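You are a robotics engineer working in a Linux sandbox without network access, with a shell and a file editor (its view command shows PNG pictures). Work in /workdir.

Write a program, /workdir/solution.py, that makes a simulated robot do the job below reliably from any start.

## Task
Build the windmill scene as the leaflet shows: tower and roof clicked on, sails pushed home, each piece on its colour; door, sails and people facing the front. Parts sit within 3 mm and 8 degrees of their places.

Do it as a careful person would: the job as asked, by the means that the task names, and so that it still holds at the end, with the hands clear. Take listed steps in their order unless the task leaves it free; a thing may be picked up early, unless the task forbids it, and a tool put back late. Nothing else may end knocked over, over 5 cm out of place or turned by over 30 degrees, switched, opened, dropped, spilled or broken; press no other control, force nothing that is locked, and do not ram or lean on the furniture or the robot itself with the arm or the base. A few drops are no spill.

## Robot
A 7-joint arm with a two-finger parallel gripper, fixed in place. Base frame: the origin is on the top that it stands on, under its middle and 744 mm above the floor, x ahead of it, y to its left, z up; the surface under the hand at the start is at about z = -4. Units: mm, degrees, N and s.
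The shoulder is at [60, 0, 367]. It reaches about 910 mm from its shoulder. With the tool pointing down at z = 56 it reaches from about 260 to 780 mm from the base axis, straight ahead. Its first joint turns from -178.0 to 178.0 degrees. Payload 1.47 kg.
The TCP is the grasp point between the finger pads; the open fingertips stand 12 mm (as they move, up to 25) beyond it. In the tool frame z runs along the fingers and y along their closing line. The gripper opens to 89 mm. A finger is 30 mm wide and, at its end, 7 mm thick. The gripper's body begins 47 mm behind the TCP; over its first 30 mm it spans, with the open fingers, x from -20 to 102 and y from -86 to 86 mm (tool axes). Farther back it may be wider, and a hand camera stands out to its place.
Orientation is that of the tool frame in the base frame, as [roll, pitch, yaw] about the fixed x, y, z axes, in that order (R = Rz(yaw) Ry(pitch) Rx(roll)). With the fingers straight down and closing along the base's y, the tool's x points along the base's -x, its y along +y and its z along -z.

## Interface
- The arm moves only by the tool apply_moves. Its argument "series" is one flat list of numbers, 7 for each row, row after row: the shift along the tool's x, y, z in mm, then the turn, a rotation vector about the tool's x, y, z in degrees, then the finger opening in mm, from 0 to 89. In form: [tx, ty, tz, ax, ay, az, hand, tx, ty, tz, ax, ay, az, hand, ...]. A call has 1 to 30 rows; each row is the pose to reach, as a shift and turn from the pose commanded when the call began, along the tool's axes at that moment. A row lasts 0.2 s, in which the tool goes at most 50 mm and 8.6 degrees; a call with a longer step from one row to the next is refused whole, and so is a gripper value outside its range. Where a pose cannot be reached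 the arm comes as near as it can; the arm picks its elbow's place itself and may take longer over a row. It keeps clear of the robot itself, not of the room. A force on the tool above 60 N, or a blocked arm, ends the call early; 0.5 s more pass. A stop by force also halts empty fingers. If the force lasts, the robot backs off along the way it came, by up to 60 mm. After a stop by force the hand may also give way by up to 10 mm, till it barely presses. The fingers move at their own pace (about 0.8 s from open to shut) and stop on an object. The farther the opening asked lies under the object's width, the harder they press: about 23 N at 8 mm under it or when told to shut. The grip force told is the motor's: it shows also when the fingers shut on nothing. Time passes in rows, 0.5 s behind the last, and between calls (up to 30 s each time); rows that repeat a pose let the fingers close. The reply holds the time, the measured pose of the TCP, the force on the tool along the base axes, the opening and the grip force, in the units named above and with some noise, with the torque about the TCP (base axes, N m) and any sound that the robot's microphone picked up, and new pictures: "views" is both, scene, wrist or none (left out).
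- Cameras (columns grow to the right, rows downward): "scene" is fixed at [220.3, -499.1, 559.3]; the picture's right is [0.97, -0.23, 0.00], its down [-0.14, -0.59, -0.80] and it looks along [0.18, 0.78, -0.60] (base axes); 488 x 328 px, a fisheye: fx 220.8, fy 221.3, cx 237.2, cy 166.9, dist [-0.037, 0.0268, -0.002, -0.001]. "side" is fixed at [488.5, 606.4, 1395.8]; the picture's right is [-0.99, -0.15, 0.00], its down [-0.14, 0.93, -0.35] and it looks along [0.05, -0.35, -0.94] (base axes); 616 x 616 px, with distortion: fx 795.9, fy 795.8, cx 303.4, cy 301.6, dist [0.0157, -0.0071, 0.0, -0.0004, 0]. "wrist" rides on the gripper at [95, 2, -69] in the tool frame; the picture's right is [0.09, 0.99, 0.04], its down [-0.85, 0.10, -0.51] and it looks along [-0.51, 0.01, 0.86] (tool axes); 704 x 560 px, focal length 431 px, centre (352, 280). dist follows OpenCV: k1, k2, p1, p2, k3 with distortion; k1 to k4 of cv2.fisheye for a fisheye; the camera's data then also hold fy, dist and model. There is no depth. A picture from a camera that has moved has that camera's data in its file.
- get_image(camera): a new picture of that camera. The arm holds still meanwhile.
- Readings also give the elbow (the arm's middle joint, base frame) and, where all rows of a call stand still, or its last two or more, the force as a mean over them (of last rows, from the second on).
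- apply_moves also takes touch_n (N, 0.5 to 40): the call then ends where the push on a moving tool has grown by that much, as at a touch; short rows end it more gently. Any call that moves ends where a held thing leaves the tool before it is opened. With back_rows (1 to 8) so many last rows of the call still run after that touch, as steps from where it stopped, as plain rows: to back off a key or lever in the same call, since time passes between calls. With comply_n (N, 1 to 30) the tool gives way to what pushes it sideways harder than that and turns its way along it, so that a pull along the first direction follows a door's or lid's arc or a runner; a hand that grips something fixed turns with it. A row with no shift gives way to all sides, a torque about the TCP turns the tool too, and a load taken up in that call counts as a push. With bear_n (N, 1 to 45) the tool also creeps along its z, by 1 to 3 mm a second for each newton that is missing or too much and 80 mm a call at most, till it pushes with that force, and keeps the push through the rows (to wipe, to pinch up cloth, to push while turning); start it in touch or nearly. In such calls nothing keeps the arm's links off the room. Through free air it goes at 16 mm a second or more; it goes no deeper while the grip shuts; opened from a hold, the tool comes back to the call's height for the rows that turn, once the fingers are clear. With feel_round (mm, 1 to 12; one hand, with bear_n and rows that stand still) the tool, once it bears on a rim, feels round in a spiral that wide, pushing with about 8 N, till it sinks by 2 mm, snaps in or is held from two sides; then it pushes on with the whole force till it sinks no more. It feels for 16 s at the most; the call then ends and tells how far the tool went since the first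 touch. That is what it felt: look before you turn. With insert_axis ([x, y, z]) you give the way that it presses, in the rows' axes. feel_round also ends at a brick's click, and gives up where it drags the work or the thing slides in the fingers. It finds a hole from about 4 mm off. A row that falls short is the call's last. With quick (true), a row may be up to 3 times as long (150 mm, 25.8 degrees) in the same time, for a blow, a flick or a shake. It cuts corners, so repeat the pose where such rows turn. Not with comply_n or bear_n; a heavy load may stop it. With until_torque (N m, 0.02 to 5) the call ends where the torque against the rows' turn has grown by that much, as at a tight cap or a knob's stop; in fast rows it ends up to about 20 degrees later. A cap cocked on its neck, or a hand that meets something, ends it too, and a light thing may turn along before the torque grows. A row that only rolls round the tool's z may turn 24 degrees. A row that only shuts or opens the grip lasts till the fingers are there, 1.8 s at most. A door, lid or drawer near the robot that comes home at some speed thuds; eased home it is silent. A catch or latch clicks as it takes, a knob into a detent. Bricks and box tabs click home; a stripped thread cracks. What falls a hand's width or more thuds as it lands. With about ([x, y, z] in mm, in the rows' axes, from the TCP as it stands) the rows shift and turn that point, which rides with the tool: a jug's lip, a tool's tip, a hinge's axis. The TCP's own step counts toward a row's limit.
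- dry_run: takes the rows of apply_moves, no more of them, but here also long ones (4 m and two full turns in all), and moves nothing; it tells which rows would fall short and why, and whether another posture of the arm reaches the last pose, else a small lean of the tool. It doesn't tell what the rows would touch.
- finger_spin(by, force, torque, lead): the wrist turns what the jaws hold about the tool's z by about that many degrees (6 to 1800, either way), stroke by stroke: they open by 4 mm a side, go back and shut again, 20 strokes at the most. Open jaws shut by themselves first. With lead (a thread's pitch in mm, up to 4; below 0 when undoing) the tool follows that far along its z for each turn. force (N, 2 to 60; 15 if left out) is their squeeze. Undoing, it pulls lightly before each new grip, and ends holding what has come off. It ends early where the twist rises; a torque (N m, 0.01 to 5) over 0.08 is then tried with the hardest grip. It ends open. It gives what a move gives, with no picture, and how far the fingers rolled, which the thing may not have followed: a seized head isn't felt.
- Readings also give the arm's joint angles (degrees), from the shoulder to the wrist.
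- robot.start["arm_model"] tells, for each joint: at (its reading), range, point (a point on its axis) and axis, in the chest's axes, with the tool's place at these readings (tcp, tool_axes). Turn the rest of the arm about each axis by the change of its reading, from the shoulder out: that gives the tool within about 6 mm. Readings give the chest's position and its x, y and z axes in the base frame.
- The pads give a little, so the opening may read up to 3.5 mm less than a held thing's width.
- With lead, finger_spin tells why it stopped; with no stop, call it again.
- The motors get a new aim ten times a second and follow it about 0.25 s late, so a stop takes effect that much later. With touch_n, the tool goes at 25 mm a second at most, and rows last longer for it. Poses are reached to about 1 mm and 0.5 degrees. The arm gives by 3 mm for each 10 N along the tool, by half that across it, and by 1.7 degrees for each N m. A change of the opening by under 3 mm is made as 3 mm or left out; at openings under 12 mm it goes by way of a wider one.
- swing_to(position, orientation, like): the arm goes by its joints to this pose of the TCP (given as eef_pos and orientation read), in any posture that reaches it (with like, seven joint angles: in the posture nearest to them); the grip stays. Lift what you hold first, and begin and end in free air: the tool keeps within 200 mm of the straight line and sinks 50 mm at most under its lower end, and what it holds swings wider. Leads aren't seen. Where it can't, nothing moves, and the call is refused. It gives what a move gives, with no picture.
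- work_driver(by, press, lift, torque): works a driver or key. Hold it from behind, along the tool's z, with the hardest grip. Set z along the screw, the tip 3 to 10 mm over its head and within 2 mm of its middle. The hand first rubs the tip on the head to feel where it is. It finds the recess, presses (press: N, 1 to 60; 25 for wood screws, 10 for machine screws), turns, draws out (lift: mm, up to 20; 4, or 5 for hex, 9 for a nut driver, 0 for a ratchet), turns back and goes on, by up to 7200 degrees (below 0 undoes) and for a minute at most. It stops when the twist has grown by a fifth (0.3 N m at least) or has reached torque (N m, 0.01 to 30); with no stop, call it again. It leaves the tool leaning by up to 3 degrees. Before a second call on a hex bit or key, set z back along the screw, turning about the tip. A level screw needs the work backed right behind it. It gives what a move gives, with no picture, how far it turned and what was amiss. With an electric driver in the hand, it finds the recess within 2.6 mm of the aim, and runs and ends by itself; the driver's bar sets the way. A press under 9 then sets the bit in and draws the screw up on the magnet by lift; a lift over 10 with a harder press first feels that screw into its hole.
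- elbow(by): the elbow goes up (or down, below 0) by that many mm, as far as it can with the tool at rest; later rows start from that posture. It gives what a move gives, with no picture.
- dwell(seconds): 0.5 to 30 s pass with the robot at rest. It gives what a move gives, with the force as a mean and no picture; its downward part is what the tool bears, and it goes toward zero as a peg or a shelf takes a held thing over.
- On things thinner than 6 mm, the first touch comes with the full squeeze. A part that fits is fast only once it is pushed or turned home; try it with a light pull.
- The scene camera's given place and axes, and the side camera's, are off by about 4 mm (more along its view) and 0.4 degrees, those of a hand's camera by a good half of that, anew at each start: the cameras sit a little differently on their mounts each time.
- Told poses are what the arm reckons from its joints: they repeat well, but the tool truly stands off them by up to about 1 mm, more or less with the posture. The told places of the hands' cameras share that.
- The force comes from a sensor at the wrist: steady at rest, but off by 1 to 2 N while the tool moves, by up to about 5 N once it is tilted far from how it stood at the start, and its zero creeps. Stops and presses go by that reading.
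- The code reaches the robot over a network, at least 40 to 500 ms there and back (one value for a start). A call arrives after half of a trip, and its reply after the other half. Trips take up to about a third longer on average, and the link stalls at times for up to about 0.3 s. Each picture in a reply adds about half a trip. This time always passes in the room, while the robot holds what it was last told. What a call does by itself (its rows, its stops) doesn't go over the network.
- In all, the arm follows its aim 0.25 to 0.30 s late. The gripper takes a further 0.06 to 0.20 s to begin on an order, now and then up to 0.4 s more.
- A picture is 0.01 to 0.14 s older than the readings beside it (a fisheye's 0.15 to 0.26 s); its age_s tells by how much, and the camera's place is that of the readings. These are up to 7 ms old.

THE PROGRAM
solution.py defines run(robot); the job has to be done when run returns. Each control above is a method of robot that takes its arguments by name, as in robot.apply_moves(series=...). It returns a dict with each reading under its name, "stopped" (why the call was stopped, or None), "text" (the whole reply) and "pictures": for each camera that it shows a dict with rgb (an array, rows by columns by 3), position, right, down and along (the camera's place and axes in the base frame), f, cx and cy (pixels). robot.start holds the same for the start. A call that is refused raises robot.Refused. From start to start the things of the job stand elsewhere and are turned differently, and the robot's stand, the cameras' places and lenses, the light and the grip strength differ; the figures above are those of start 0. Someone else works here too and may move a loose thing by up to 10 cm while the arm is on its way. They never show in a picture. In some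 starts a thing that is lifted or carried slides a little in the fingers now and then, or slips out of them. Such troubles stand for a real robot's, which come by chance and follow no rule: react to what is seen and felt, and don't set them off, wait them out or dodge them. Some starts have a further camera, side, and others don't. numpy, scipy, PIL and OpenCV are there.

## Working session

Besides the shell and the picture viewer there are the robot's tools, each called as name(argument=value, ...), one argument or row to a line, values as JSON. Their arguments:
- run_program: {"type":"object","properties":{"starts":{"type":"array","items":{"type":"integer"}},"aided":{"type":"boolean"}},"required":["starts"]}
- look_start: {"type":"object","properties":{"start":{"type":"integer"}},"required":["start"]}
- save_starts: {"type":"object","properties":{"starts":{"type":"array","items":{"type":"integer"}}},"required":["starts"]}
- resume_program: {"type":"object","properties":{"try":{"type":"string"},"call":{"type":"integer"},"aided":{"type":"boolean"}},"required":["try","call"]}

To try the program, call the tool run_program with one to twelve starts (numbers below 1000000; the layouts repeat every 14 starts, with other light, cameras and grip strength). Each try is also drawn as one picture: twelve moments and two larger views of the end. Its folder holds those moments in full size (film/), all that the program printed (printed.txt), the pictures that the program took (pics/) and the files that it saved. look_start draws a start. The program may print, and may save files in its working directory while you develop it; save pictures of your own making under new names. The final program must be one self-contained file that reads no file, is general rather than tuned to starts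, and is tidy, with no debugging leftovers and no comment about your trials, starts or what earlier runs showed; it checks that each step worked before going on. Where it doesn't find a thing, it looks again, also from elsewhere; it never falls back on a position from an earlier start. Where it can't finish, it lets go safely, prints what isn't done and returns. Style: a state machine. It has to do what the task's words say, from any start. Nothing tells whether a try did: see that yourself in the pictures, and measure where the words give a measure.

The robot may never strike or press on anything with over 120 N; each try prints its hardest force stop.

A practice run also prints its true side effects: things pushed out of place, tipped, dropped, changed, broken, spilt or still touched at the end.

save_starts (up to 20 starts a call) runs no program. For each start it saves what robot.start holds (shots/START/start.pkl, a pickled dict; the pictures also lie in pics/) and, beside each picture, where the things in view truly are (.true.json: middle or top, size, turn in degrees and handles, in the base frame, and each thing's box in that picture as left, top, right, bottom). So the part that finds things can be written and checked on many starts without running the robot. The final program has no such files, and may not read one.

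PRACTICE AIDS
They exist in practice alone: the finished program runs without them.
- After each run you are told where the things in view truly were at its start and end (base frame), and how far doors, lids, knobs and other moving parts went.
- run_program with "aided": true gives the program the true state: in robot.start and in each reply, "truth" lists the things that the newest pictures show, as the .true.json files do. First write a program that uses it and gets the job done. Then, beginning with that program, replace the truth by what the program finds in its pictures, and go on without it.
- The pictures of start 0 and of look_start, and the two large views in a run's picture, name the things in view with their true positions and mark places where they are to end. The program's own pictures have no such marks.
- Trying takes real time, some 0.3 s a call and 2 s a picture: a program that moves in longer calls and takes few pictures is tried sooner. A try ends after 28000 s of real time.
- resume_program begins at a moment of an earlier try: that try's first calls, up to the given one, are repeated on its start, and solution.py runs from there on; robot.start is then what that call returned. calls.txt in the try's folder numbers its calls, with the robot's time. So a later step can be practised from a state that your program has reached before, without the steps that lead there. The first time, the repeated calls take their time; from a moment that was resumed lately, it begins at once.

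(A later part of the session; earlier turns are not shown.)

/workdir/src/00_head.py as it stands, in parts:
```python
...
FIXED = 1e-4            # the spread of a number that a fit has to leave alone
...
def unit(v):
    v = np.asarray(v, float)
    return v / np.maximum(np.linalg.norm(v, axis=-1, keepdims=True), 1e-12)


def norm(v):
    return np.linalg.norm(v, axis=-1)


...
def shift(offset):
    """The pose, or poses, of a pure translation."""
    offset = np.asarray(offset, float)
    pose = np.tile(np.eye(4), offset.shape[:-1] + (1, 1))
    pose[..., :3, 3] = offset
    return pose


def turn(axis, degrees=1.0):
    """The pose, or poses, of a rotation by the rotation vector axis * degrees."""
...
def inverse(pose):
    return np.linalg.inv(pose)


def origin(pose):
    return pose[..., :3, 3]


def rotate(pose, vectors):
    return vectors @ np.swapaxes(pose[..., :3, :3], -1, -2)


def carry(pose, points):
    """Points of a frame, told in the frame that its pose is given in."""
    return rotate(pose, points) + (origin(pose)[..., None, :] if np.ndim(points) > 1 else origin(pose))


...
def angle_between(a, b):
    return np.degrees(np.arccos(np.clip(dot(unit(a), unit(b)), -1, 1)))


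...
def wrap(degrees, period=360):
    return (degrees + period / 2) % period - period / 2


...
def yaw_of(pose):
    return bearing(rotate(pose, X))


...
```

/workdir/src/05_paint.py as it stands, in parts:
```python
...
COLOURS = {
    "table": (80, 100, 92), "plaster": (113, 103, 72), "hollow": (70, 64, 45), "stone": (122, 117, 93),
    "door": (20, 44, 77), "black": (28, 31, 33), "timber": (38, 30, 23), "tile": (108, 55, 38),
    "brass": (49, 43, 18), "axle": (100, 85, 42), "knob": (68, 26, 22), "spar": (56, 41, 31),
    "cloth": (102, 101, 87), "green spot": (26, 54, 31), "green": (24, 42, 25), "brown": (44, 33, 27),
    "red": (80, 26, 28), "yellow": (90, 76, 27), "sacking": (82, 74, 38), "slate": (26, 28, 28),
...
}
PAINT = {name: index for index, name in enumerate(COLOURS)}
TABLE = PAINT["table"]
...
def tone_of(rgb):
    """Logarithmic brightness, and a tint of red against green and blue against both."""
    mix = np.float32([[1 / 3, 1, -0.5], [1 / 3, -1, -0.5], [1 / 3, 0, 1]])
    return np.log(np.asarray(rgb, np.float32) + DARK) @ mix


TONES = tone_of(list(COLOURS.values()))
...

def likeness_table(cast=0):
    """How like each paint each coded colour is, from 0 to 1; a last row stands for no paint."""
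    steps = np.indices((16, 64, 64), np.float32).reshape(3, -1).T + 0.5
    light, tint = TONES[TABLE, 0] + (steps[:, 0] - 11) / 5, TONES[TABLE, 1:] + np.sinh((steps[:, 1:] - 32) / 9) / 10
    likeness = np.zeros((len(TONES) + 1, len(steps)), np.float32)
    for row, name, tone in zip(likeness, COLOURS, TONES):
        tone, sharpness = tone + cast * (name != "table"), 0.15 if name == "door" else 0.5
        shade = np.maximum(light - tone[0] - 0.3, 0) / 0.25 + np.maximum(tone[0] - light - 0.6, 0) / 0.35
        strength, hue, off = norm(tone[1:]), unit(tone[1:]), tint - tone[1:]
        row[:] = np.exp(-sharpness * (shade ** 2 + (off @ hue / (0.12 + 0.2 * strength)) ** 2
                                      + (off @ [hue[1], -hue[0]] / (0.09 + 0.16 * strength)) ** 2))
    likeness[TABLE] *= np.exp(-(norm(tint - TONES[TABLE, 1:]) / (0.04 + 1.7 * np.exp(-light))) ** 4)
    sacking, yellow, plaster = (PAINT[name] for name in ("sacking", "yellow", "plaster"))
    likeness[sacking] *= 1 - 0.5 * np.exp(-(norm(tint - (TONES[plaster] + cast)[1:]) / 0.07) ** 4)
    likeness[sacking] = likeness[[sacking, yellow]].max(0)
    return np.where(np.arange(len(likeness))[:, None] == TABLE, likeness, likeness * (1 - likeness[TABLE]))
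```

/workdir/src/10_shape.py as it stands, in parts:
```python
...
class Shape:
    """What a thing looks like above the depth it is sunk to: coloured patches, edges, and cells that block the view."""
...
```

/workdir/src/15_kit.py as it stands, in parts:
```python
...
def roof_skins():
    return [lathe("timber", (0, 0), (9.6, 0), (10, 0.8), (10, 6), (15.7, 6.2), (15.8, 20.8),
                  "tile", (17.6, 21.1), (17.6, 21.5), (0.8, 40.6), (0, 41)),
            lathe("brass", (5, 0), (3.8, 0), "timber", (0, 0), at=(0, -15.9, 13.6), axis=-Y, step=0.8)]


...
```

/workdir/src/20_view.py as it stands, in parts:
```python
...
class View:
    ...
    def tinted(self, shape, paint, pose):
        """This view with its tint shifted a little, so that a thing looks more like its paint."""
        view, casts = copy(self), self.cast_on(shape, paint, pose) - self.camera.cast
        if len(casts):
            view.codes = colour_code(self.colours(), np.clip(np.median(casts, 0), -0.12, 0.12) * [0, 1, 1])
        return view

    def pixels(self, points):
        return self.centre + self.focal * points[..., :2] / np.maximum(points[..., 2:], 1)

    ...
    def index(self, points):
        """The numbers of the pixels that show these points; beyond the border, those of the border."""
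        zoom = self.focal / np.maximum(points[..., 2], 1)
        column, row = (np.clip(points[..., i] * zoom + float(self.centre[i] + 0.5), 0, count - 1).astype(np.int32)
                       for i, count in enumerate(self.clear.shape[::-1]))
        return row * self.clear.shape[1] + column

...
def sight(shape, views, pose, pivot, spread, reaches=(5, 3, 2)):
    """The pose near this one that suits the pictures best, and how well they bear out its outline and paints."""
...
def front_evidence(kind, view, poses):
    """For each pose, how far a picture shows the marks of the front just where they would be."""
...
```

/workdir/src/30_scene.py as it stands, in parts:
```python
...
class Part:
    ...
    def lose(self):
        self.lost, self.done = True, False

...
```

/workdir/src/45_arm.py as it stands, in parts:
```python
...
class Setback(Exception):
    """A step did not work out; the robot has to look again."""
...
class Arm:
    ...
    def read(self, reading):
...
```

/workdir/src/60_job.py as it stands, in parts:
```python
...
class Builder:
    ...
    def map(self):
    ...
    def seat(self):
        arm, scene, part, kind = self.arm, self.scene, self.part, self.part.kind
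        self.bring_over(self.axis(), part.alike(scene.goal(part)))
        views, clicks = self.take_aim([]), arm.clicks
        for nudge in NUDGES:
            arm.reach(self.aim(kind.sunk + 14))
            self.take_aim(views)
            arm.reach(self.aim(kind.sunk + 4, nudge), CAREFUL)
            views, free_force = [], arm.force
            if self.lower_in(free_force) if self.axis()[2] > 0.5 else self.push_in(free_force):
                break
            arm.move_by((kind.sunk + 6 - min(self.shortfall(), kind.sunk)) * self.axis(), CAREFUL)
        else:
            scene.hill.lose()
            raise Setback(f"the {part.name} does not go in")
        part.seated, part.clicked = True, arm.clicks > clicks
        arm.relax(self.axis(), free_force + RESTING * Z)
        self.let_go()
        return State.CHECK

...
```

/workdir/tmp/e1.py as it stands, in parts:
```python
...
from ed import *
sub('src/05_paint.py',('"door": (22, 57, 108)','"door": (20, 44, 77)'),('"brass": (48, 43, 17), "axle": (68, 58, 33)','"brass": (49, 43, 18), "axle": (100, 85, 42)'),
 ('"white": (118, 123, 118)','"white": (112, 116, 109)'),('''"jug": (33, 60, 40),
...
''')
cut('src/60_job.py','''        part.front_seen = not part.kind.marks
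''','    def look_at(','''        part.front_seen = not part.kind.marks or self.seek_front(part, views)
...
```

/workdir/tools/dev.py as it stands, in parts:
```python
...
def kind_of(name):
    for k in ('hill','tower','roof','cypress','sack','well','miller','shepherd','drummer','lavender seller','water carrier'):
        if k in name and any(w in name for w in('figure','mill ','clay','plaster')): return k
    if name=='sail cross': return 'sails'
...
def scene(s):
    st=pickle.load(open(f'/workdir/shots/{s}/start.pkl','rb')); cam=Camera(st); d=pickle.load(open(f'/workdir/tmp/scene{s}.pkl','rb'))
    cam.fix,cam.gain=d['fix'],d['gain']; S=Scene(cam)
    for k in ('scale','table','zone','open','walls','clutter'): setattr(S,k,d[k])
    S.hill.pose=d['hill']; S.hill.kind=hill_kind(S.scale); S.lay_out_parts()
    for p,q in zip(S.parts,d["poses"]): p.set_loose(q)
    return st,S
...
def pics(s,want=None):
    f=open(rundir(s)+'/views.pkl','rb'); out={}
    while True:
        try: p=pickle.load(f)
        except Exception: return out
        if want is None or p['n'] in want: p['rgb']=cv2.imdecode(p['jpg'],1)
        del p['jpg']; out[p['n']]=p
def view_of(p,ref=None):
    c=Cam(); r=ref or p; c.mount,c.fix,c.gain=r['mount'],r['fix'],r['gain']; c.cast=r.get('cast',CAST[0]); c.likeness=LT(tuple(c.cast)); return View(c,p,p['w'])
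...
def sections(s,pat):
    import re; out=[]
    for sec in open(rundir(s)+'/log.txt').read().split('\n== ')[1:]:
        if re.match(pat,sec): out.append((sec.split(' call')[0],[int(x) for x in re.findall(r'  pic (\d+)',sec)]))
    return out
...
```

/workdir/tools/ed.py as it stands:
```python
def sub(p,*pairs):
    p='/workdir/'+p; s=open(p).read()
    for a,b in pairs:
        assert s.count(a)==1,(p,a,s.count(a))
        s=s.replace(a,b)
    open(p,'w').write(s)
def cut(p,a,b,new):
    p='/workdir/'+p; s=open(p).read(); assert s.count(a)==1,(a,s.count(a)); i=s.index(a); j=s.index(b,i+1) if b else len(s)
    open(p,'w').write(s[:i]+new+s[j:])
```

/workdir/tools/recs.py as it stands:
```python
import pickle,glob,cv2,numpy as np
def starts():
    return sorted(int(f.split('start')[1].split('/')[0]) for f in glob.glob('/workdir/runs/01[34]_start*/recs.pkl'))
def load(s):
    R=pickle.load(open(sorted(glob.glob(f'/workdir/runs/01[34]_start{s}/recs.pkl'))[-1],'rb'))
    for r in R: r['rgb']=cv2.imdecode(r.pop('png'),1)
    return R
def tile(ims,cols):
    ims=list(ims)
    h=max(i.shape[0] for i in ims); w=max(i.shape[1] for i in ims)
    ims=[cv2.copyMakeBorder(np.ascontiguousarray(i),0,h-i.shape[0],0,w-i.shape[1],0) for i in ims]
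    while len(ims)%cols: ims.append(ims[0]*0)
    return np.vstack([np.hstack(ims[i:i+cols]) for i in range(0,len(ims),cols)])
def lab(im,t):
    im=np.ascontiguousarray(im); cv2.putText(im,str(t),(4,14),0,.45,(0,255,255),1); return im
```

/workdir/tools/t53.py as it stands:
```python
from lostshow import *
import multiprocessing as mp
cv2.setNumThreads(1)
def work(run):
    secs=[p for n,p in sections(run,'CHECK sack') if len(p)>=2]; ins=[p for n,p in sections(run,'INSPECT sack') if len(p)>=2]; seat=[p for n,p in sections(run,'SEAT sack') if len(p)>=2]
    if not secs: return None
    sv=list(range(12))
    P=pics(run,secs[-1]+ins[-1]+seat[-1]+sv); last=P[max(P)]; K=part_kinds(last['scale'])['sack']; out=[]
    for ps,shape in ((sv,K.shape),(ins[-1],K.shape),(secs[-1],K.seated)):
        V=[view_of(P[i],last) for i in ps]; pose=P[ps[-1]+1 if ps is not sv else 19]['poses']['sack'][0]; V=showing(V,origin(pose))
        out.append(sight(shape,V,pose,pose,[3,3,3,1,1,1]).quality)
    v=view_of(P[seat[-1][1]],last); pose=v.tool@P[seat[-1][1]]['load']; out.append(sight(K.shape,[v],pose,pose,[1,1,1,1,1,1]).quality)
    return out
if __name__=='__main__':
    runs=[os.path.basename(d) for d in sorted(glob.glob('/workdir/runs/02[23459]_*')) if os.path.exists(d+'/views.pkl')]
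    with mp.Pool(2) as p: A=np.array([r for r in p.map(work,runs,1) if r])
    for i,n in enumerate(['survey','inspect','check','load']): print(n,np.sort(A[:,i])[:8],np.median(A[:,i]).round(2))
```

View /workdir/tmp/a.png

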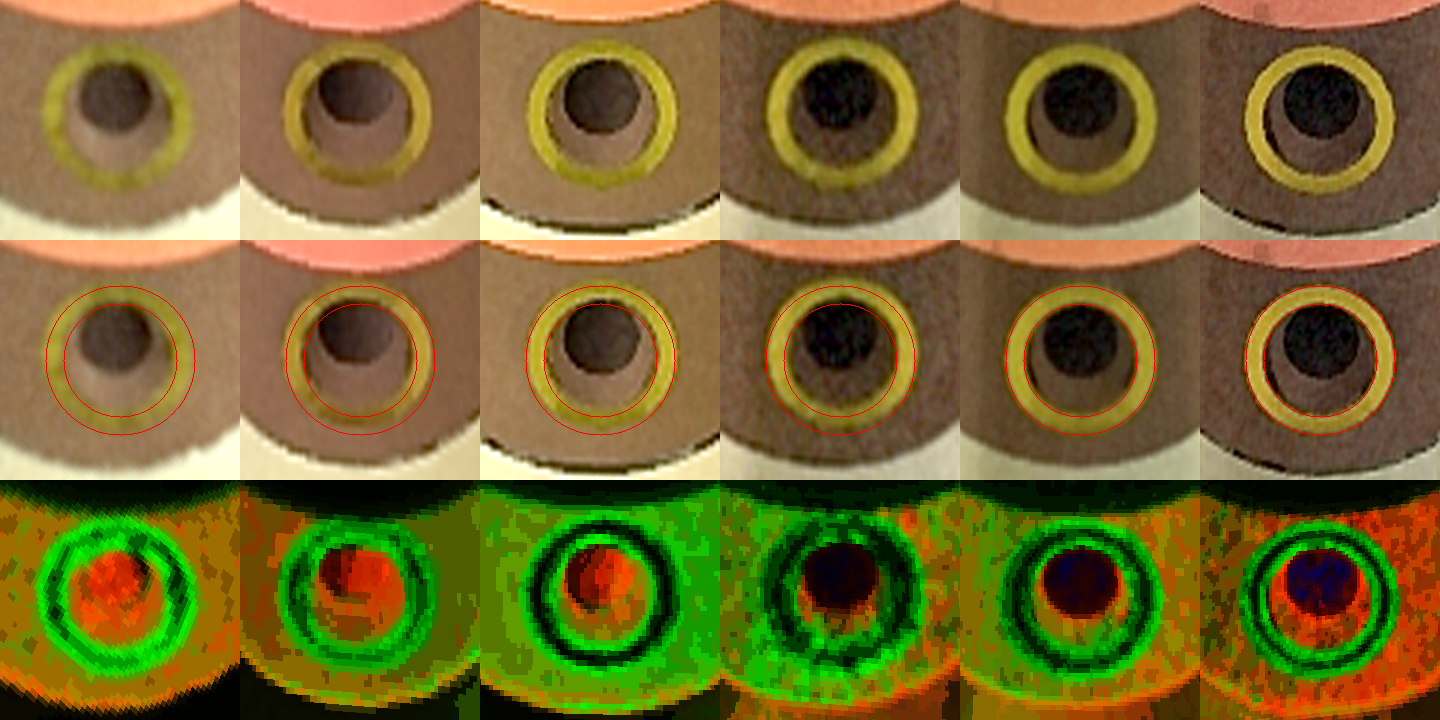

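```bash
cd /workdir/tools; cat > t59.py <<'E'
from dev import *
import multiprocessing as mp
def work(run):
    secs=[(n,p) for n,p in sections(run,'INSPECT roof') if len(p)>=2]
    P=pics(run,[i for _,p in secs for i in p]); out=[]; last=P[max(P)]
    for n,ps in secs:
        if ps[-1]+1 not in P: continue
        poses=P[ps[-1]+1]['poses']; t=[t for i in ps for t in P[i]['truth'] or [] if kind_of(t['name'])=='roof']
        if not t or 'roof' not in poses or t[0]['tilt']>5 or norm((origin(poses['roof'][0])-t[0]['centre'])[:2])>4: continue
        out.append((run,[P[i] for i in ps],last,poses['roof'][0]@turn(Z,t[0]['yaw']-yaw_of(poses['roof'][0]))))
    return out
if __name__=='__main__':
    runs=[os.path.basename(d) for d in sorted(glob.glob('/workdir/runs/02[0-9]_*')) if os.path.exists(d+'/views.pkl')]
    with mp.Pool(2) as p: R=sum(p.map(work,runs,1),[])
    pickle.dump(R,open('/workdir/tmp/roofs2.pkl','wb')); print(len(R))
E
python t59.py; cat > t60.py <<'E'
from dev import *
import dev
import multiprocessing as mp
cv2.setNumThreads(1)
TONES[PAINT['brass']]=tone_of([float(x) for x in sys.argv[1].split(',')])
R=pickle.load(open('/workdir/tmp/roofs.pkl','rb')); R2=pickle.load(open('/workdir/tmp/roofs2.pkl','rb'))
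class K: pass
def kind(sc):
    k=K(); k.shape=Shape(roof_skins(),sc); k.marks=[PAINT['timber'],PAINT['brass']]; k.press=[1]; return k
def work(i):
    run,ps,last,true=R[i]; views=[view_of(p,last) for p in ps]; sc=last['scale']; shape=Shape(roof_skins(),sc,6); rng=np.random.default_rng(i); out=[]; kd=kind(sc)
    for k in range(4):
        st=shift(rng.normal(0,0.8,3))@true@turn(Z,rng.normal(0,3.5)); mouth=st@shift(6*sc*Z)
        A=sight(shape,views,st,mouth,[1,1,1,1,1,4],(8,5,3,2)).pose
        tt=A@turn(Z,np.arange(-16,17,4)); B=tt[sum(front_evidence(kd,v,tt) for v in views).argmax()]
        E=sight(shape,views,B,B,[1,1,FIXED,FIXED,FIXED,5]).pose
        out.append([wrap(yaw_of(x)-yaw_of(true)) for x in (A,B,E)])
    return np.array(out)
def work2(i):
    run,ps,last,true=R2[i]; views=[view_of(p,last) for p in ps]; kd=kind(last['scale']); turns=np.arange(-180,180,4)+np.random.default_rng(i).uniform(-2,2); tt=true@turn(Z,turns)
    ev=[front_evidence(kd,v,tt) for v in views]; e=sum(ev); B=tt[e.argmax()]
    E=sight(kd.shape,views,B,B,[1,1,FIXED,FIXED,FIXED,5]).pose
    return e[abs(turns)<10].max(),max(np.cumsum(ev,0)[1:][:,abs(turns)>25].max(),0),wrap(yaw_of(E)-yaw_of(true))
if __name__=='__main__':
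    with mp.Pool(2) as p: O=p.map(work,range(len(R)),4); F=np.array(p.map(work2,range(len(R2)),4))
    A=np.vstack(O); print(sys.argv[1],len(A))
    for i,n in enumerate('ABE'): print(' ',n,'sd %.2f'%A[:,i].std(),np.sort(abs(A[:,i]))[::-1][[0,1,2,4,8,16]].round(1))
    print('  front',np.sort(F[:,0])[:5].round(3).tolist(),'false',np.sort(F[:,1])[-3:].round(3).tolist(),'err',np.sort(abs(F[:,2]))[-6:].round(1))
E
for c in 49,43,18 52,45,13 55,47,10; do python t60.py $c; done
```

```text
66
49,43,18 428
  A sd 0.89 [5.7 5.2 5.1 4.4 3.9 1.5]
  B sd 1.70 [6.8 6.2 5.7 5.  4.8 4.3]
  E sd 1.52 [5.7 5.7 5.7 5.4 5.2 4.9]
  front [-0.055, -0.016, -0.01, 0.0, 0.04] false [0.005, 0.005, 0.02] err [  2.4   2.5   4.4  37.3  73.3 179.9]
52,45,13 428
  A sd 0.42 [1.2 1.2 1.1 1.1 1.1 1. ]
  B sd 0.42 [1.2 1.2 1.1 1.1 1.1 1. ]
  E sd 0.42 [1.4 1.2 1.2 1.2 1.1 0.9]
  front [-0.055, -0.037, -0.037, -0.036, -0.033] false [0.0, 0.0, 0.001] err [178.  178.8 179.4 179.7 179.8 180. ]
55,47,10 428
  A sd 0.44 [3.3 1.2 1.1 1.  1.  0.9]
  B sd 0.41 [1.2 1.1 1.  1.  1.  0.9]
  E sd 0.40 [1.1 1.  1.  1.  0.9 0.9]
  front [-0.064, -0.061, -0.058, -0.055, -0.054] false [0.0, 0.0, 0.0] err [179.2 179.4 179.4 179.7 180.  180. ]
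```

```bash
cd /workdir; python - <<'E'
s=open('src/05_paint.py').read()
i=s.index('def likeness_table')
s=s[:i]+'''def likeness_table(cast=0):
    """How like each paint each coded colour is, from 0 to 1; a last row stands for no paint."""
    def tinted_as(tone, tolerance):
        return np.exp(-(norm(tint - tone[1:]) / tolerance) ** 4)

    steps = np.indices((16, 64, 64), np.float32).reshape(3, -1).T + 0.5
    light, tint = TONES[TABLE, 0] + (steps[:, 0] - 11) / 5, TONES[TABLE, 1:] + np.sinh((steps[:, 1:] - 32) / 9) / 10
    likeness = np.zeros((len(TONES) + 1, len(steps)), np.float32)
    for row, name, tone in zip(likeness, COLOURS, TONES):
        tone, sharpness = tone + cast * (name != "table"), 0.15 if name == "door" else 0.5
        shade = np.maximum(light - tone[0] - 0.3, 0) / 0.25 + np.maximum(tone[0] - light - 0.6, 0) / 0.35
        strength, hue, off = norm(tone[1:]), unit(tone[1:]), tint - tone[1:]
        stronger = np.minimum(off @ hue, off @ hue / (4 if name in VIVID else 1))
        row[:] = np.exp(-sharpness * (shade ** 2 + (stronger / (0.12 + 0.2 * strength)) ** 2
                                      + (off @ [hue[1], -hue[0]] / (0.09 + 0.16 * strength)) ** 2))
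    likeness[TABLE] *= tinted_as(TONES[TABLE], 0.04 + 1.7 * np.exp(-light))
    likeness[PAINT["sacking"]] *= 1 - tinted_as(TONES[PAINT["plaster"]] + cast, 0.07) / 2
    return np.where(np.arange(len(likeness))[:, None] == TABLE, likeness, likeness * (1 - likeness[TABLE]))
'''
s=s.replace('PAINT = {name','VIVID = "brass", "sacking"      # from close by, these look much stronger\nPAINT = {name')
open('src/05_paint.py','w').write(s)
E
cd tools; python t53.py;  python t51.py | grep -v '^ \[' | cut -c1-140 | tail -4; for c in 49,43,18 51,44,17 ; do python t60.py $c; done
```

```text
survey [0.49 0.51 0.53 0.54 0.54 0.55 0.59 0.6 ] 0.63
inspect [0.51 0.53 0.56 0.56 0.57 0.6  0.61 0.61] 0.63
check [0.38 0.38 0.41 0.42 0.44 0.44 0.44 0.44] 0.49
load [0.3  0.32 0.33 0.33 0.36 0.38 0.39 0.39] 0.42
[330.   460.    19.13] 0.6038244491827546 0.4805845180119981 [-1.3  1.5  1.6] y5.3 t80/75 [ 0.3 -0.1 -0.7] y-6.9 t77/75
[385.   420.    19.13] 0.5222320075373836 0.1953220928554985 [ 56.2 -38.    3.2] y-3.8 t102/75 [ 63.3 -43.4  11.7] y-5.1 t101/75
[332.   456.    19.13] 0.6115545531979677 0.48547891658545755 [-0.3 -0.9 -2.2] y-0.7 t79/75 [ 0.5 -0.2 -1. ] y0.4 t78/75
[(np.float64(0.49), 285, '[ 0.5 -0.1 -0.9] y6.1 t77/75', array([0.57])), (np.float64(0.49), 255, '[-0.5  0.4 -0.4] y-3.1 t75/75', array([0.5
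49,43,18 428
  A sd 0.42 [1.3 1.2 1.2 1.1 1.  1. ]
  B sd 0.45 [3.7 1.3 1.2 1.1 1.  1. ]
  E sd 0.41 [1.2 1.2 1.2 1.1 1.  0.9]
  front [-0.055, -0.016, -0.01, 0.0, 0.04] false [0.007, 0.011, 0.021] err [  2.4   2.4   4.4  37.3  73.1 179.9]
51,44,17 428
  A sd 0.41 [1.3 1.2 1.2 1.1 1.  1. ]
  B sd 0.41 [1.3 1.2 1.2 1.1 1.  1. ]
  E sd 0.41 [1.3 1.2 1.2 1.2 1.  0.9]
  front [-0.055, -0.022, -0.015, 0.0, 0.006] false [0.0, 0.006, 0.007] err [  2.4   2.5   4.4  37.3  73.2 179.8]
```

```bash
cd /workdir/tools; cat > t61.py <<'E'
import sys; sys.argv=['', '49,43,18']
from t60 import *
F=np.array([work2(i) for i in range(len(R2))]); rows=[[],[]]
for i in np.argsort(F[:,0])[:7]:
    run,ps,last,true=R2[i]; V=[view_of(p,last) for p in ps]; sc=last['scale']; u=np.linspace(-10,10,200)
    v=min(V,key=lambda v:angle_between(origin(v.pose)-origin(true),rotate(true,-Y))); print(run,len(ps),F[i],round(angle_between(origin(v.pose)-origin(true),rotate(true,-Y))),origin(true))
    v=v.tinted(kind(sc).shape,PAINT['timber'],true)
    g=np.stack([*np.broadcast_arrays(u[None,:],-15.9,13.6-u[:,None])],-1)*sc
    px=np.float32(v.pixels(carry(inverse(v.pose)@true,g)))
    rows[0].append(cv2.remap((255*np.clip((v.rgb*v.camera.gain)[:,:,::-1]/110,0,1)**.7).astype(np.uint8),px,None,cv2.INTER_CUBIC))
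    rows[1].append(cv2.remap(np.uint8(255*np.stack([v.camera.likeness[PAINT[n]][v.codes] for n in ('table','brass','timber')],-1)),px,None,cv2.INTER_NEAREST))
cv2.imwrite('/workdir/tmp/a.png',np.vstack([np.hstack(r) for r in rows]))
E
python t61.py
```

```text
027_start46 2 [ -0.06   0.   179.91] 50 [593.4  454.99  -6.26]
022_start87 6 [-0.02  0.   37.29] 63 [676.55 380.    -8.01]
021_start84 6 [-0.01  0.    0.67] 67 [738.9   42.84  -1.05]
027_start45 2 [ 0.    0.02 73.06] 89 [676.45 380.25  -7.95]
027_start46 3 [ 0.04  0.   -1.1 ] 61 [622.92 513.67  -8.88]
029_start48 2 [ 0.06  0.   -0.74] 59 [351.25 648.88  -0.45]
028_start47 2 [0.07 0.   1.04] 55 [698.77 535.29  -5.02]
```

View /workdir/tmp/a.png

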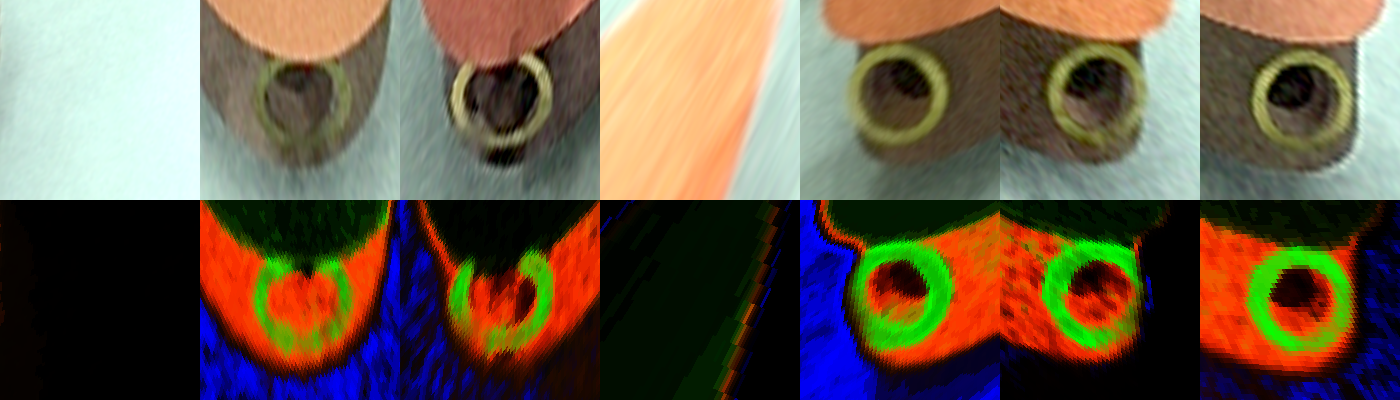

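```bash
cd /workdir; python - <<'E'
import sys; sys.path.insert(0,'tools')
from ed import *
sub('src/60_job.py',("""            scene.hill.lose()
            raise Setback(f"the {part.name} does not go in")""","""            scene.hill.lose()
            part.host.done = False
            raise Setback(f"the {part.name} does not go in")"""))
E
grep -n -E "sails|REVIEW" runs/029_start48/log.txt | cut -c1-150 | tail -42; grep -n -E "well|basin" runs/029_start49/log.txt | cut -c1-150 | tail -22
```

```text
941:   measure_seated sails 2 True 0.46  ERR [ 1.1 -0.6  2.9] yaw 0.2 tilt 91.8/92
942:   SITS sails False [ 0.3 -0.9 -0. ] [ 1.8 -0.2  9.6]
943:   SITS sails True [ 0.3 -0.9 -0. ] [ 1.8 -0.2  9.6]
944:== TRIM sails call 994 t 1169 cpu 97
954:== CHECK sails call 1001 t 1176 cpu 97
960:   measure_seated sails 2 True 0.46  ERR [ 0.9 -0.7  2.9] yaw 0.2 tilt 91.8/92
961:   SITS sails False [ 0.3 -0.9 -0. ] [ 1.8 -0.3  9.5]
962:   SITS sails True [ 0.3 -0.9 -0. ] [ 1.8 -0.3  9.5]
963:== TRIM sails call 1006 t 1181 cpu 98
973:== CHECK sails call 1013 t 1188 cpu 98
979:   measure_seated sails 2 True 0.46  ERR [ 1.  -0.8  2.8] yaw 0.3 tilt 91.8/92
980:   SITS sails False [ 0.3 -0.9  0.1] [ 1.8 -0.2  9.5]
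981:   SITS sails True [ 0.3 -0.9  0.1] [ 1.8 -0.2  9.5]
982:== TRIM sails call 1018 t 1193 cpu 99
992:== CHECK sails call 1025 t 1200 cpu 99
998:   measure_seated sails 2 True 0.45  ERR [ 1.  -0.7  2.7] yaw 0.1 tilt 92.0/92
999:   SITS sails False [ 0.4 -0.9  0.2] [ 2.  -0.2  9.5]
1000:   SITS sails True [ 0.4 -0.9  0.2] [ 2.  -0.2  9.5]
1001:== TRIM sails call 1030 t 1205 cpu 100
1011:== CHECK sails call 1037 t 1212 cpu 101
1017:   measure_seated sails 2 True 0.47  ERR [ 1.1 -0.7  2.9] yaw 0.2 tilt 91.8/92
1018:   SITS sails False [ 0.4 -0.9  0.1] [ 1.8 -0.1  9.5]
1019:   SITS sails True [ 0.4 -0.9  0.1] [ 1.8 -0.1  9.5]
1020:== TRIM sails call 1042 t 1217 cpu 102
1030:== CHECK sails call 1049 t 1225 cpu 102
1036:   measure_seated sails 2 True 0.47  ERR [ 1.  -1.   2.6] yaw 0.3 tilt 91.8/92
1037:   SITS sails False [ 0.5 -0.7  0.4] [ 1.8 -0.   9.6]
1038:   SITS sails True [ 0.5 -0.7  0.4] [ 1.8 -0.   9.6]
1039:== TRIM sails call 1054 t 1230 cpu 103
1049:== CHECK sails call 1061 t 1237 cpu 104
1055:   measure_seated sails 2 True 0.46  ERR [ 1.1 -0.7  2.8] yaw 0.3 tilt 91.8/92
1056:   SITS sails False [ 0.4 -0.9  0.1] [ 1.8 -0.1  9.5]
1057:   SITS sails True [ 0.4 -0.9  0.1] [ 1.8 -0.1  9.5]
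1058:== TRIM sails call 1066 t 1242 cpu 105
1068:== CHECK sails call 1073 t 1250 cpu 105
1074:   measure_seated sails 2 True 0.46  ERR [ 0.7 -1.   2.7] yaw 0.2 tilt 91.9/92
1075:   SITS sails False [ 0.4 -1.  -0.1] [ 1.9 -0.1  9.5]
1076:== REVIEW sails call 1078 t 1255 cpu 106
1086:   measure_seated sails 4 True 0.49  ERR [1.5 0.  3.9] yaw 0.2 tilt 92.1/92
1087:   SITS sails False [1.1 0.1 1.5] [ 2.1 -0.2  9.2]
1106:== FINISH sails call 1087 t 1267 cpu 108
1107:Not done: sails.
27:   search well 12 True [0.62, 0.62, 0.46, 0.41] [367.8 270.1  17.2]  ERR [-0.2  0.1  7.7] yaw 0.0 tilt 0.0/0
406:== INSPECT well call 442 t 563 cpu 48
409:   search well 2 True [0.66, 0.66, 0.66, 0.66] [367.8 270.3  10.5]  ERR [-0.2  0.3  1. ] yaw 0.0 tilt 0.0/0
410:   basin 0.24
411:   basin 0.24
412:== PICK well call 451 t 571 cpu 49
415:   confirm_place well 1 q 0.54 [ 0.1 -0.5 -0. ] [ 0.  0. -0.]  ERR [-0.2 -0.2  1. ] yaw 0.0 tilt 0.0/0
418:== SEAT well call 461 t 584 cpu 50
420:   measure_load well 1 q 0.51 [-0.  -0.1  0.7] [0.  0.3 0. ]  ERR [0.7 0.2 2. ] yaw 0.0 tilt 0.4/0
425:   measure_load well 1 q 0.45 [-0.  -0.  -0.1] [-0.  -0.1  0. ]  ERR [0.1 0.7 1.4] yaw 0.0 tilt 0.3/0
433:== CHECK well call 472 t 602 cpu 51
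437:   measure_seated well 2 True 0.62  ERR [-0.6  0.   1.4] yaw 0.0 tilt 0.0/0
438:   SITS well True [ 0.3 -1.3  0.6] [-0. -0. -0.]
681:   measure_seated well 4 True 0.67  ERR [ 0.2 -0.4  1.3] yaw 0.0 tilt 0.4/0
682:   SITS well True [-0.1 -0.6  0.5] [-0.1  0.4  0. ]
```

```bash
cd /workdir; grep -n -E "SITS sails|^== (TRIM|REVIEW|SEAT sails)|DROP" runs/029_start48/log.txt | cut -c1-110 | head -24; sed -n 944,962p runs/029_start48/log.txt | cut -c1-170; cat src/55_grip.py | sed -n 1,40p; cd tools; N=$(sed -n '944,962p' ../runs/029_start48/log.txt | awk '/ pic /{print $2}' | xargs); python show.py 029_start48 $N size=480
```

```text
134:   DROP roof [329.4 510.7 238.1]
256:== SEAT sails call 294 t 354 cpu 35
257:   DROP sails [287.3 477.5 234.4]
289:== SEAT sails call 347 t 409 cpu 41
340:   SITS sails True [ 0.9 -0.9  0.4] [1.8 0.6 1.3]
391:   DROP right cypress [ 65.5 334.6 169.7]
501:   DROP drummer [421.1 132.5 161.2]
810:== REVIEW miller call 919 t 1095 cpu 90
821:   SITS sails False [ 0.2 -1.1  0.5] [ 1.2 -0.2  9. ]
847:   SITS sails False [-0.1 -1.   0.2] [ 1.9 -0.4  9.5]
848:   SITS sails True [-0.1 -1.   0.2] [ 1.9 -0.4  9.5]
849:== TRIM sails call 934 t 1110 cpu 92
866:   SITS sails False [ 0.3 -1.   0.1] [ 1.8 -0.2  9.5]
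867:   SITS sails True [ 0.3 -1.   0.1] [ 1.8 -0.2  9.5]
868:== TRIM sails call 946 t 1122 cpu 93
885:   SITS sails False [ 0.4 -1.   0. ] [ 1.8 -0.1  9.5]
886:   SITS sails True [ 0.4 -1.   0. ] [ 1.8 -0.1  9.5]
887:== TRIM sails call 958 t 1133 cpu 94
904:   SITS sails False [ 0.3 -1.   0.1] [ 1.8 -0.2  9.4]
905:   SITS sails True [ 0.3 -1.   0.1] [ 1.8 -0.2  9.4]
906:== TRIM sails call 970 t 1145 cpu 95
923:   SITS sails False [ 0.4 -0.9  0.3] [ 1.9 -0.3  9.5]
924:   SITS sails True [ 0.4 -0.9  0.3] [ 1.9 -0.3  9.5]
925:== TRIM sails call 982 t 1156 cpu 96
== TRIM sails call 994 t 1169 cpu 97
    995 apply_moves [-0.  0.  0.  0.  0.  0.  0.] at [220.0, 430.2, 247.4] F [0.63, 0.31, 0.23] w 0.0  
   gripped 0.0 of 20.0
  pic 225 call 998 [287.2 444.2 369.6] az 57 el 55
   refit hill 1 q 0.68 [-1.6  0.2  0.1] [0.  0.  0.1]  ERR [ 2.1 -0.6  4.4] yaw -0.2 tilt 0.0/0
   refit tower 0 q 0.00 [-0.  0.  0.] [ 0.  0. -0.]  ERR [ 2.1 -0.7  2.2] yaw 0.7 tilt 0.0/0
   refit roof 1 q 0.65 [ 0.8  0.5 -0.4] [-0.  0. -0.]  ERR [ 1.4 -1.   3.7] yaw -0.4 tilt 0.0/0
    999 apply_moves [ 0.  0. 42. -0. -0.  0.  0.] at [250.4, 363.8, 266.3] F [0.57, 0.34, -0.07] w 0.0  
    1000 apply_moves [ -2.1 -15.7  16.6  -9.5   1.1  -0.3   0. ] at [231.9, 366.5, 251.9] F [0.45, 0.56, 0.1] w 0.0  
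    1001 apply_moves [  3.   25.2 -55.1   9.5  -1.1   0.3   0. ] at [257.2, 362.1, 307.2] F [0.5, -0.2, 0.1] w 0.0  
== CHECK sails call 1001 t 1176 cpu 97
  pic 226 call 1004 [303.2 520.  247.5] az 80 el 32
  pic 227 call 1006 [133.  488.8 269.2] az 140 el 32
   refit hill 2 q 0.72 [ 1.6 -0.3 -0.1] [-0.   0.  -0.1]  ERR [ 0.6 -0.1  4.3] yaw -0.2 tilt 0.0/0
   refit tower 2 q 0.45 [0.1 0.1 0.1] [ 0.  -0.   0.1]  ERR [ 0.3 -0.4  2.2] yaw 0.8 tilt 0.0/0
   refit roof 2 q 0.50 [-0.8 -0.4  0.2] [ 0. -0. -0.]  ERR [ 0.5 -0.4  3.9] yaw -0.3 tilt 0.0/0
   measure_seated sails 2 True 0.46  ERR [ 0.9 -0.7  2.9] yaw 0.2 tilt 91.8/92
   SITS sails False [ 0.3 -0.9 -0. ] [ 1.8 -0.3  9.5]
   SITS sails True [ 0.3 -0.9 -0. ] [ 1.8 -0.3  9.5]

# ---------------------------------------------------------------- gripping

STANDOFF = 90           # the length of the straight way to a part or its place, and back
PLAY = 12               # how much wider than a part the fingers open
PITCHES = (-75, -60, -45, -30, -17, -8, 0, 8, 17, 30, 45, 60, 75)

Style = namedtuple("Style", "poses dislikes width")         # tool poses all round a part, in its frame
Grip = namedtuple("Grip", "cost pose joints width")
Shove = namedtuple("Shove", "cost pose joints stroke")
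NO_GRIP = Grip(np.inf, None, None, None)


def pinches(height, pitch, aside, opening):
    """Tool poses all round a part, whose axis crosses the fingertips' edge at a height, so far aside its middle."""
    return shift(height * Z) @ turn(Z, SPINS) @ turn(Y, pitch) @ turn(X, 180) @ shift([-aside, 0, -fingertip(opening)])


def proper_grips(kind):
    """The ways to hold a part with its foot free."""
    askew = abs(wrap(SPINS, 180))
    for (rank, (height, leeway)), pitch in product(enumerate(kind.holds), PITCHES):
        amiss = np.where(askew > leeway, np.inf, 0.3 * askew / leeway * (len(kind.marks) > 0))
        deepest = 15 * np.sin(np.radians(pitch))
        for aside in [deepest] + [edge for edge in (-9, 0, 9) if abs(edge - deepest) > 4.5]:
            dislike = 1.5 * rank + abs(aside - deepest) / 12 + ((pitch - 3) / 45) ** 2
            yield Style(pinches(height, pitch, aside, kind.width), dislike + amiss, kind.width)


def makeshift_grips(kind):
    """The ways to fetch a fallen part anyhow: across it, best from the side of its top, or by its ends."""
    ones = np.ones(len(SPINS))
    for (rank, share), pitch, side, depth in product(enumerate((0.42, 0.2, 0.65)), range(45, 181, 15), (1, -1), (4, 1)):
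        poses = pinches(share * kind.height, side * pitch, 0, kind.width) @ shift(depth * Z)
        yield Style(poses, (2 * rank + pitch / 15 + 4 - depth) * ones, kind.width)
    for side, aside in product((90, -90), (0, 9, -9)) if kind.height + PLAY < WIDE_OPEN else ():
        poses = shift(kind.height / 2 * Z) @ turn(Z, SPINS) @ turn(X, side)
        yield Style(poses @ shift([aside, 0, 6 - fingertip(kind.height)]), (9 + abs(aside) / 6) * ones, kind.height)
```

View /workdir/tmp/a.png

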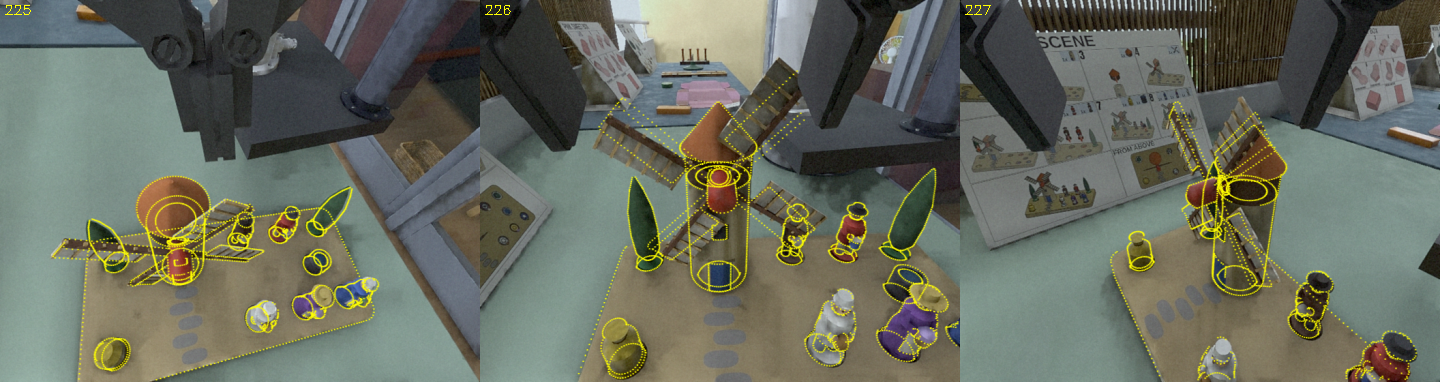

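```bash
cd /workdir; python - <<'E'
import glob,re
for f in sorted(glob.glob('runs/*/log.txt')):
    L=open(f).read(); out=[]
    for m in re.finditer(r'SITS sails \w+ \[.*?\] \[(.*?)\]|== (TRIM|REVIEW|SEAT sails)',L):
        x=m[2][0] if m[2] else m[1].split()[2]
        if not out or out[-1]!=x: out.append(x)
    z=re.findall(r'measure_seated sails.*ERR \[(.*?)\]',L)
    if 'T' in out or (len(out)>3 and out[-2]=='R' and out[-3] not in 'STR' and abs(float(out[-1])-float(out[-3]))>1.5): print(f[5:-8],' '.join(out[:22]),'z',z and z[0].split()[2])
E
grep -h "refit hill 1" runs/029_start48/log.txt | awk '{print $(NF-4)}' | xargs | cut -c1-300; grep "^   hill" runs/029_start48/log.txt; for f in runs/02[235]_*/log.txt; do grep -h "refit hill 2" $f | sed 's/.*ERR \[\(.*\)\].*/\1/' | awk '{s+=$3} END{printf "%.1f ", s/NR}'; done
```

```text
017_start48 S 0. R -1.6 z 1.2
018_start56 S -0.9 R -2.6 z []
019_start60 S 0.2 R 3.7 z 1.1
020_start66 S -0.4 R -2.2 z 0.
020_start69 S -2.6 R -9.4 -8.7 T R z -0.
020_start71 S 0.7 R 2.6 z 0.2
020_start72 S 0.8 R -8.5 -7.9 T -2.4 R -2.5 z 0.3
021_start76 S -4.6 R -9.5 -9.3 T 4.2 R 4.1 z 0.6
022_start81 -22.6 S -1.9 R -3.9 z 0.8
022_start85 67.6 S 2.9 R 9.5 9.4 T 6.8 T 5.7 T 4.8 T 4.2 T 1.3 R 1.2 z 0.5
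022_start86 -15.7 S 0.4 R -7.7 -7.4 T 3.2 R 3.1 z 1.3
022_start88 -17.2 S -1. R -3.6 z 0.
023_start66 S -0.8 R -4.2 z 0.
023_start90 S -1.2 R -9.3 T 2.9 R 2.7 z 0.7
023_start91 S 1.5 R 6.3 6.4 T -3.1 R -3.3 z 1.3
023_start96 S -1.3 R -5.5 z 0.3
025_start102 S -4. T 7.4 T -9.8 T 2.9 R 6.1 6.4 T 3.3 R 3. z 0.1
025_start103 S 2.6 R 9.4 T 1.8 R 1.6 z 0.2
025_start108 S -0.5 S 1.9 R 4. z 0.5
025_start109 S -1.3 R -3.8 z 0.4
025_start110 S -3.6 R -9. -8.9 T 2.7 R 2.4 z 0.4
027_start43 S 1.3 R -9.4 T 2.3 R 2.5 z 0.4
028_start47 S 9.4 T 4.1 T -0.2 R -0.2 z 0.5
029_start48 S 1.3 R 9. 9.5 T 9.5 T 9.5 T 9.4 T 9.5 T 9.6 T 9.5 T 9.5 T 9.5 T z 3.1
029_start51 S 2.2 R -44.8 -44.9 T 2.4 R 2.6 R 2.5 z -0.1
4.2] 4.1] 4.2] 4.1] 3.2] 2.9] 3.7] 3.6] 3.9] 4.8] 3.9] 3.4] 3.9] 4.5] 3.8] 3.8] 3.9] 4.3] 4.3] 4.4] 4.2] 4.4] 4.2] 4.1] 4.2] 4.2] 4.4] 4.3]
   hill 0.74 scale 1.750 [211.  363.   -2.1] 172.5 fix [2.7 1.2 2.5] [-0.  -0.1  0.5]
   hill 0.65 scale 1.752 [210.3 362.9  -0.5] 172.9 fix [1.  2.2 0.9] [-0.   0.1  0.1]
1.8 2.2 0.2 1.2 1.6 1.5 1.8 0.2 1.2 1.0 1.5 2.2 1.5 1.0 0.9 1.5 1.9 1.0 1.5 2.1 1.6 0.8 
```

```bash
cd /workdir; n=$(grep -n "^== REVIEW" runs/029_start51/log.txt | head -1 | cut -d: -f1); sed -n "$n,$((n+62))p" runs/029_start51/log.txt | grep -E "==|pic|sails|apply" | cut -c1-150; cd tools; N=$(sed -n "$n,$((n+62))p" ../runs/029_start51/log.txt | awk '/ pic /{print $2}' | xargs | awk '{print $1,$5,$8}'); python show.py 029_start51 $N size=480 plain
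```

```text
== REVIEW miller call 973 t 1139 cpu 114
  pic 219 call 977 [440.5 360.6 225.9] az 100 el 35
  pic 220 call 979 [295.  143.8 268.4] az 180 el 47
  pic 221 call 982 [455.9 163.1 359.7] az 138 el 84
  pic 222 call 985 [648.6   1.4 226.1] az -40 el 35
   measure_seated sails 4 True 0.48  ERR [ 0.4 -0.1  1.5] yaw 4.3 tilt 91.9/92
   SITS sails False [-1.3 -0.7  1.6] [  2.4  -0.6 -44.8]
== CHECK sails call 985 t 1150 cpu 116
  pic 223 call 988 [365.4 320.8 260.8] az 140 el 32
  pic 224 call 990 [601.9 363.2 260.3] az 60 el 32
   measure_seated sails 2 True 0.47  ERR [ 0.4 -0.8  0.9] yaw 4.2 tilt 92.0/92
   SITS sails False [-1.3 -0.7  1.8] [  2.4  -0.5 -44.9]
   SITS sails True [-1.3 -0.7  1.8] [  2.4  -0.5 -44.9]
== TRIM sails call 990 t 1155 cpu 117
    991 apply_moves [ 0. -0. -0.  0.  0. -0.  0.] at [544.1, 267.0, 235.0] F [0.36, 0.12, -0.29] w 0.0  
  pic 225 call 994 [512.4 143.8 389.3] az -88 el 73
    995 apply_moves [-0. -0. 42. -0. -0.  0.  0.] at [499.9, 177.1, 248.6] F [0.19, 0.16, -0.08] w 0.0  
    996 apply_moves [ 40.9 -11.8  73.  -14.8 -42.4   1.6   0. ] at [553.6, 238.6, 227.6] F [0.5, -0.18, -0.6] w 0.0  
    997 apply_moves [-105.1   36.5  -51.4   14.8   42.4   -1.6    0. ] at [480.5, 153.5, 278.6] F [0.1, -0.3, -0.2] w 0.0  
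== CHECK sails call 997 t 1168 cpu 117
  pic 226 call 1001 [389.9 298.3 238.4] az 140 el 32
  pic 227 call 1004 [540.3 385.4 259.5] az 80 el 32
   measure_seated sails 2 True 0.48  ERR [ 0.4 -0.7  0.8] yaw -40.2 tilt 91.7/92
   SITS sails True [-1.1 -0.6  2.1] [ 1.7 -1.7  2.4]
== CHECK water carrier call 1004 t 1175 cpu 118
  pic 228 call 1007 [231.8 166.9 142.7] az 140 el 32
  pic 229 call 1009 [382.  252.3 164. ] az 80 el 32
```

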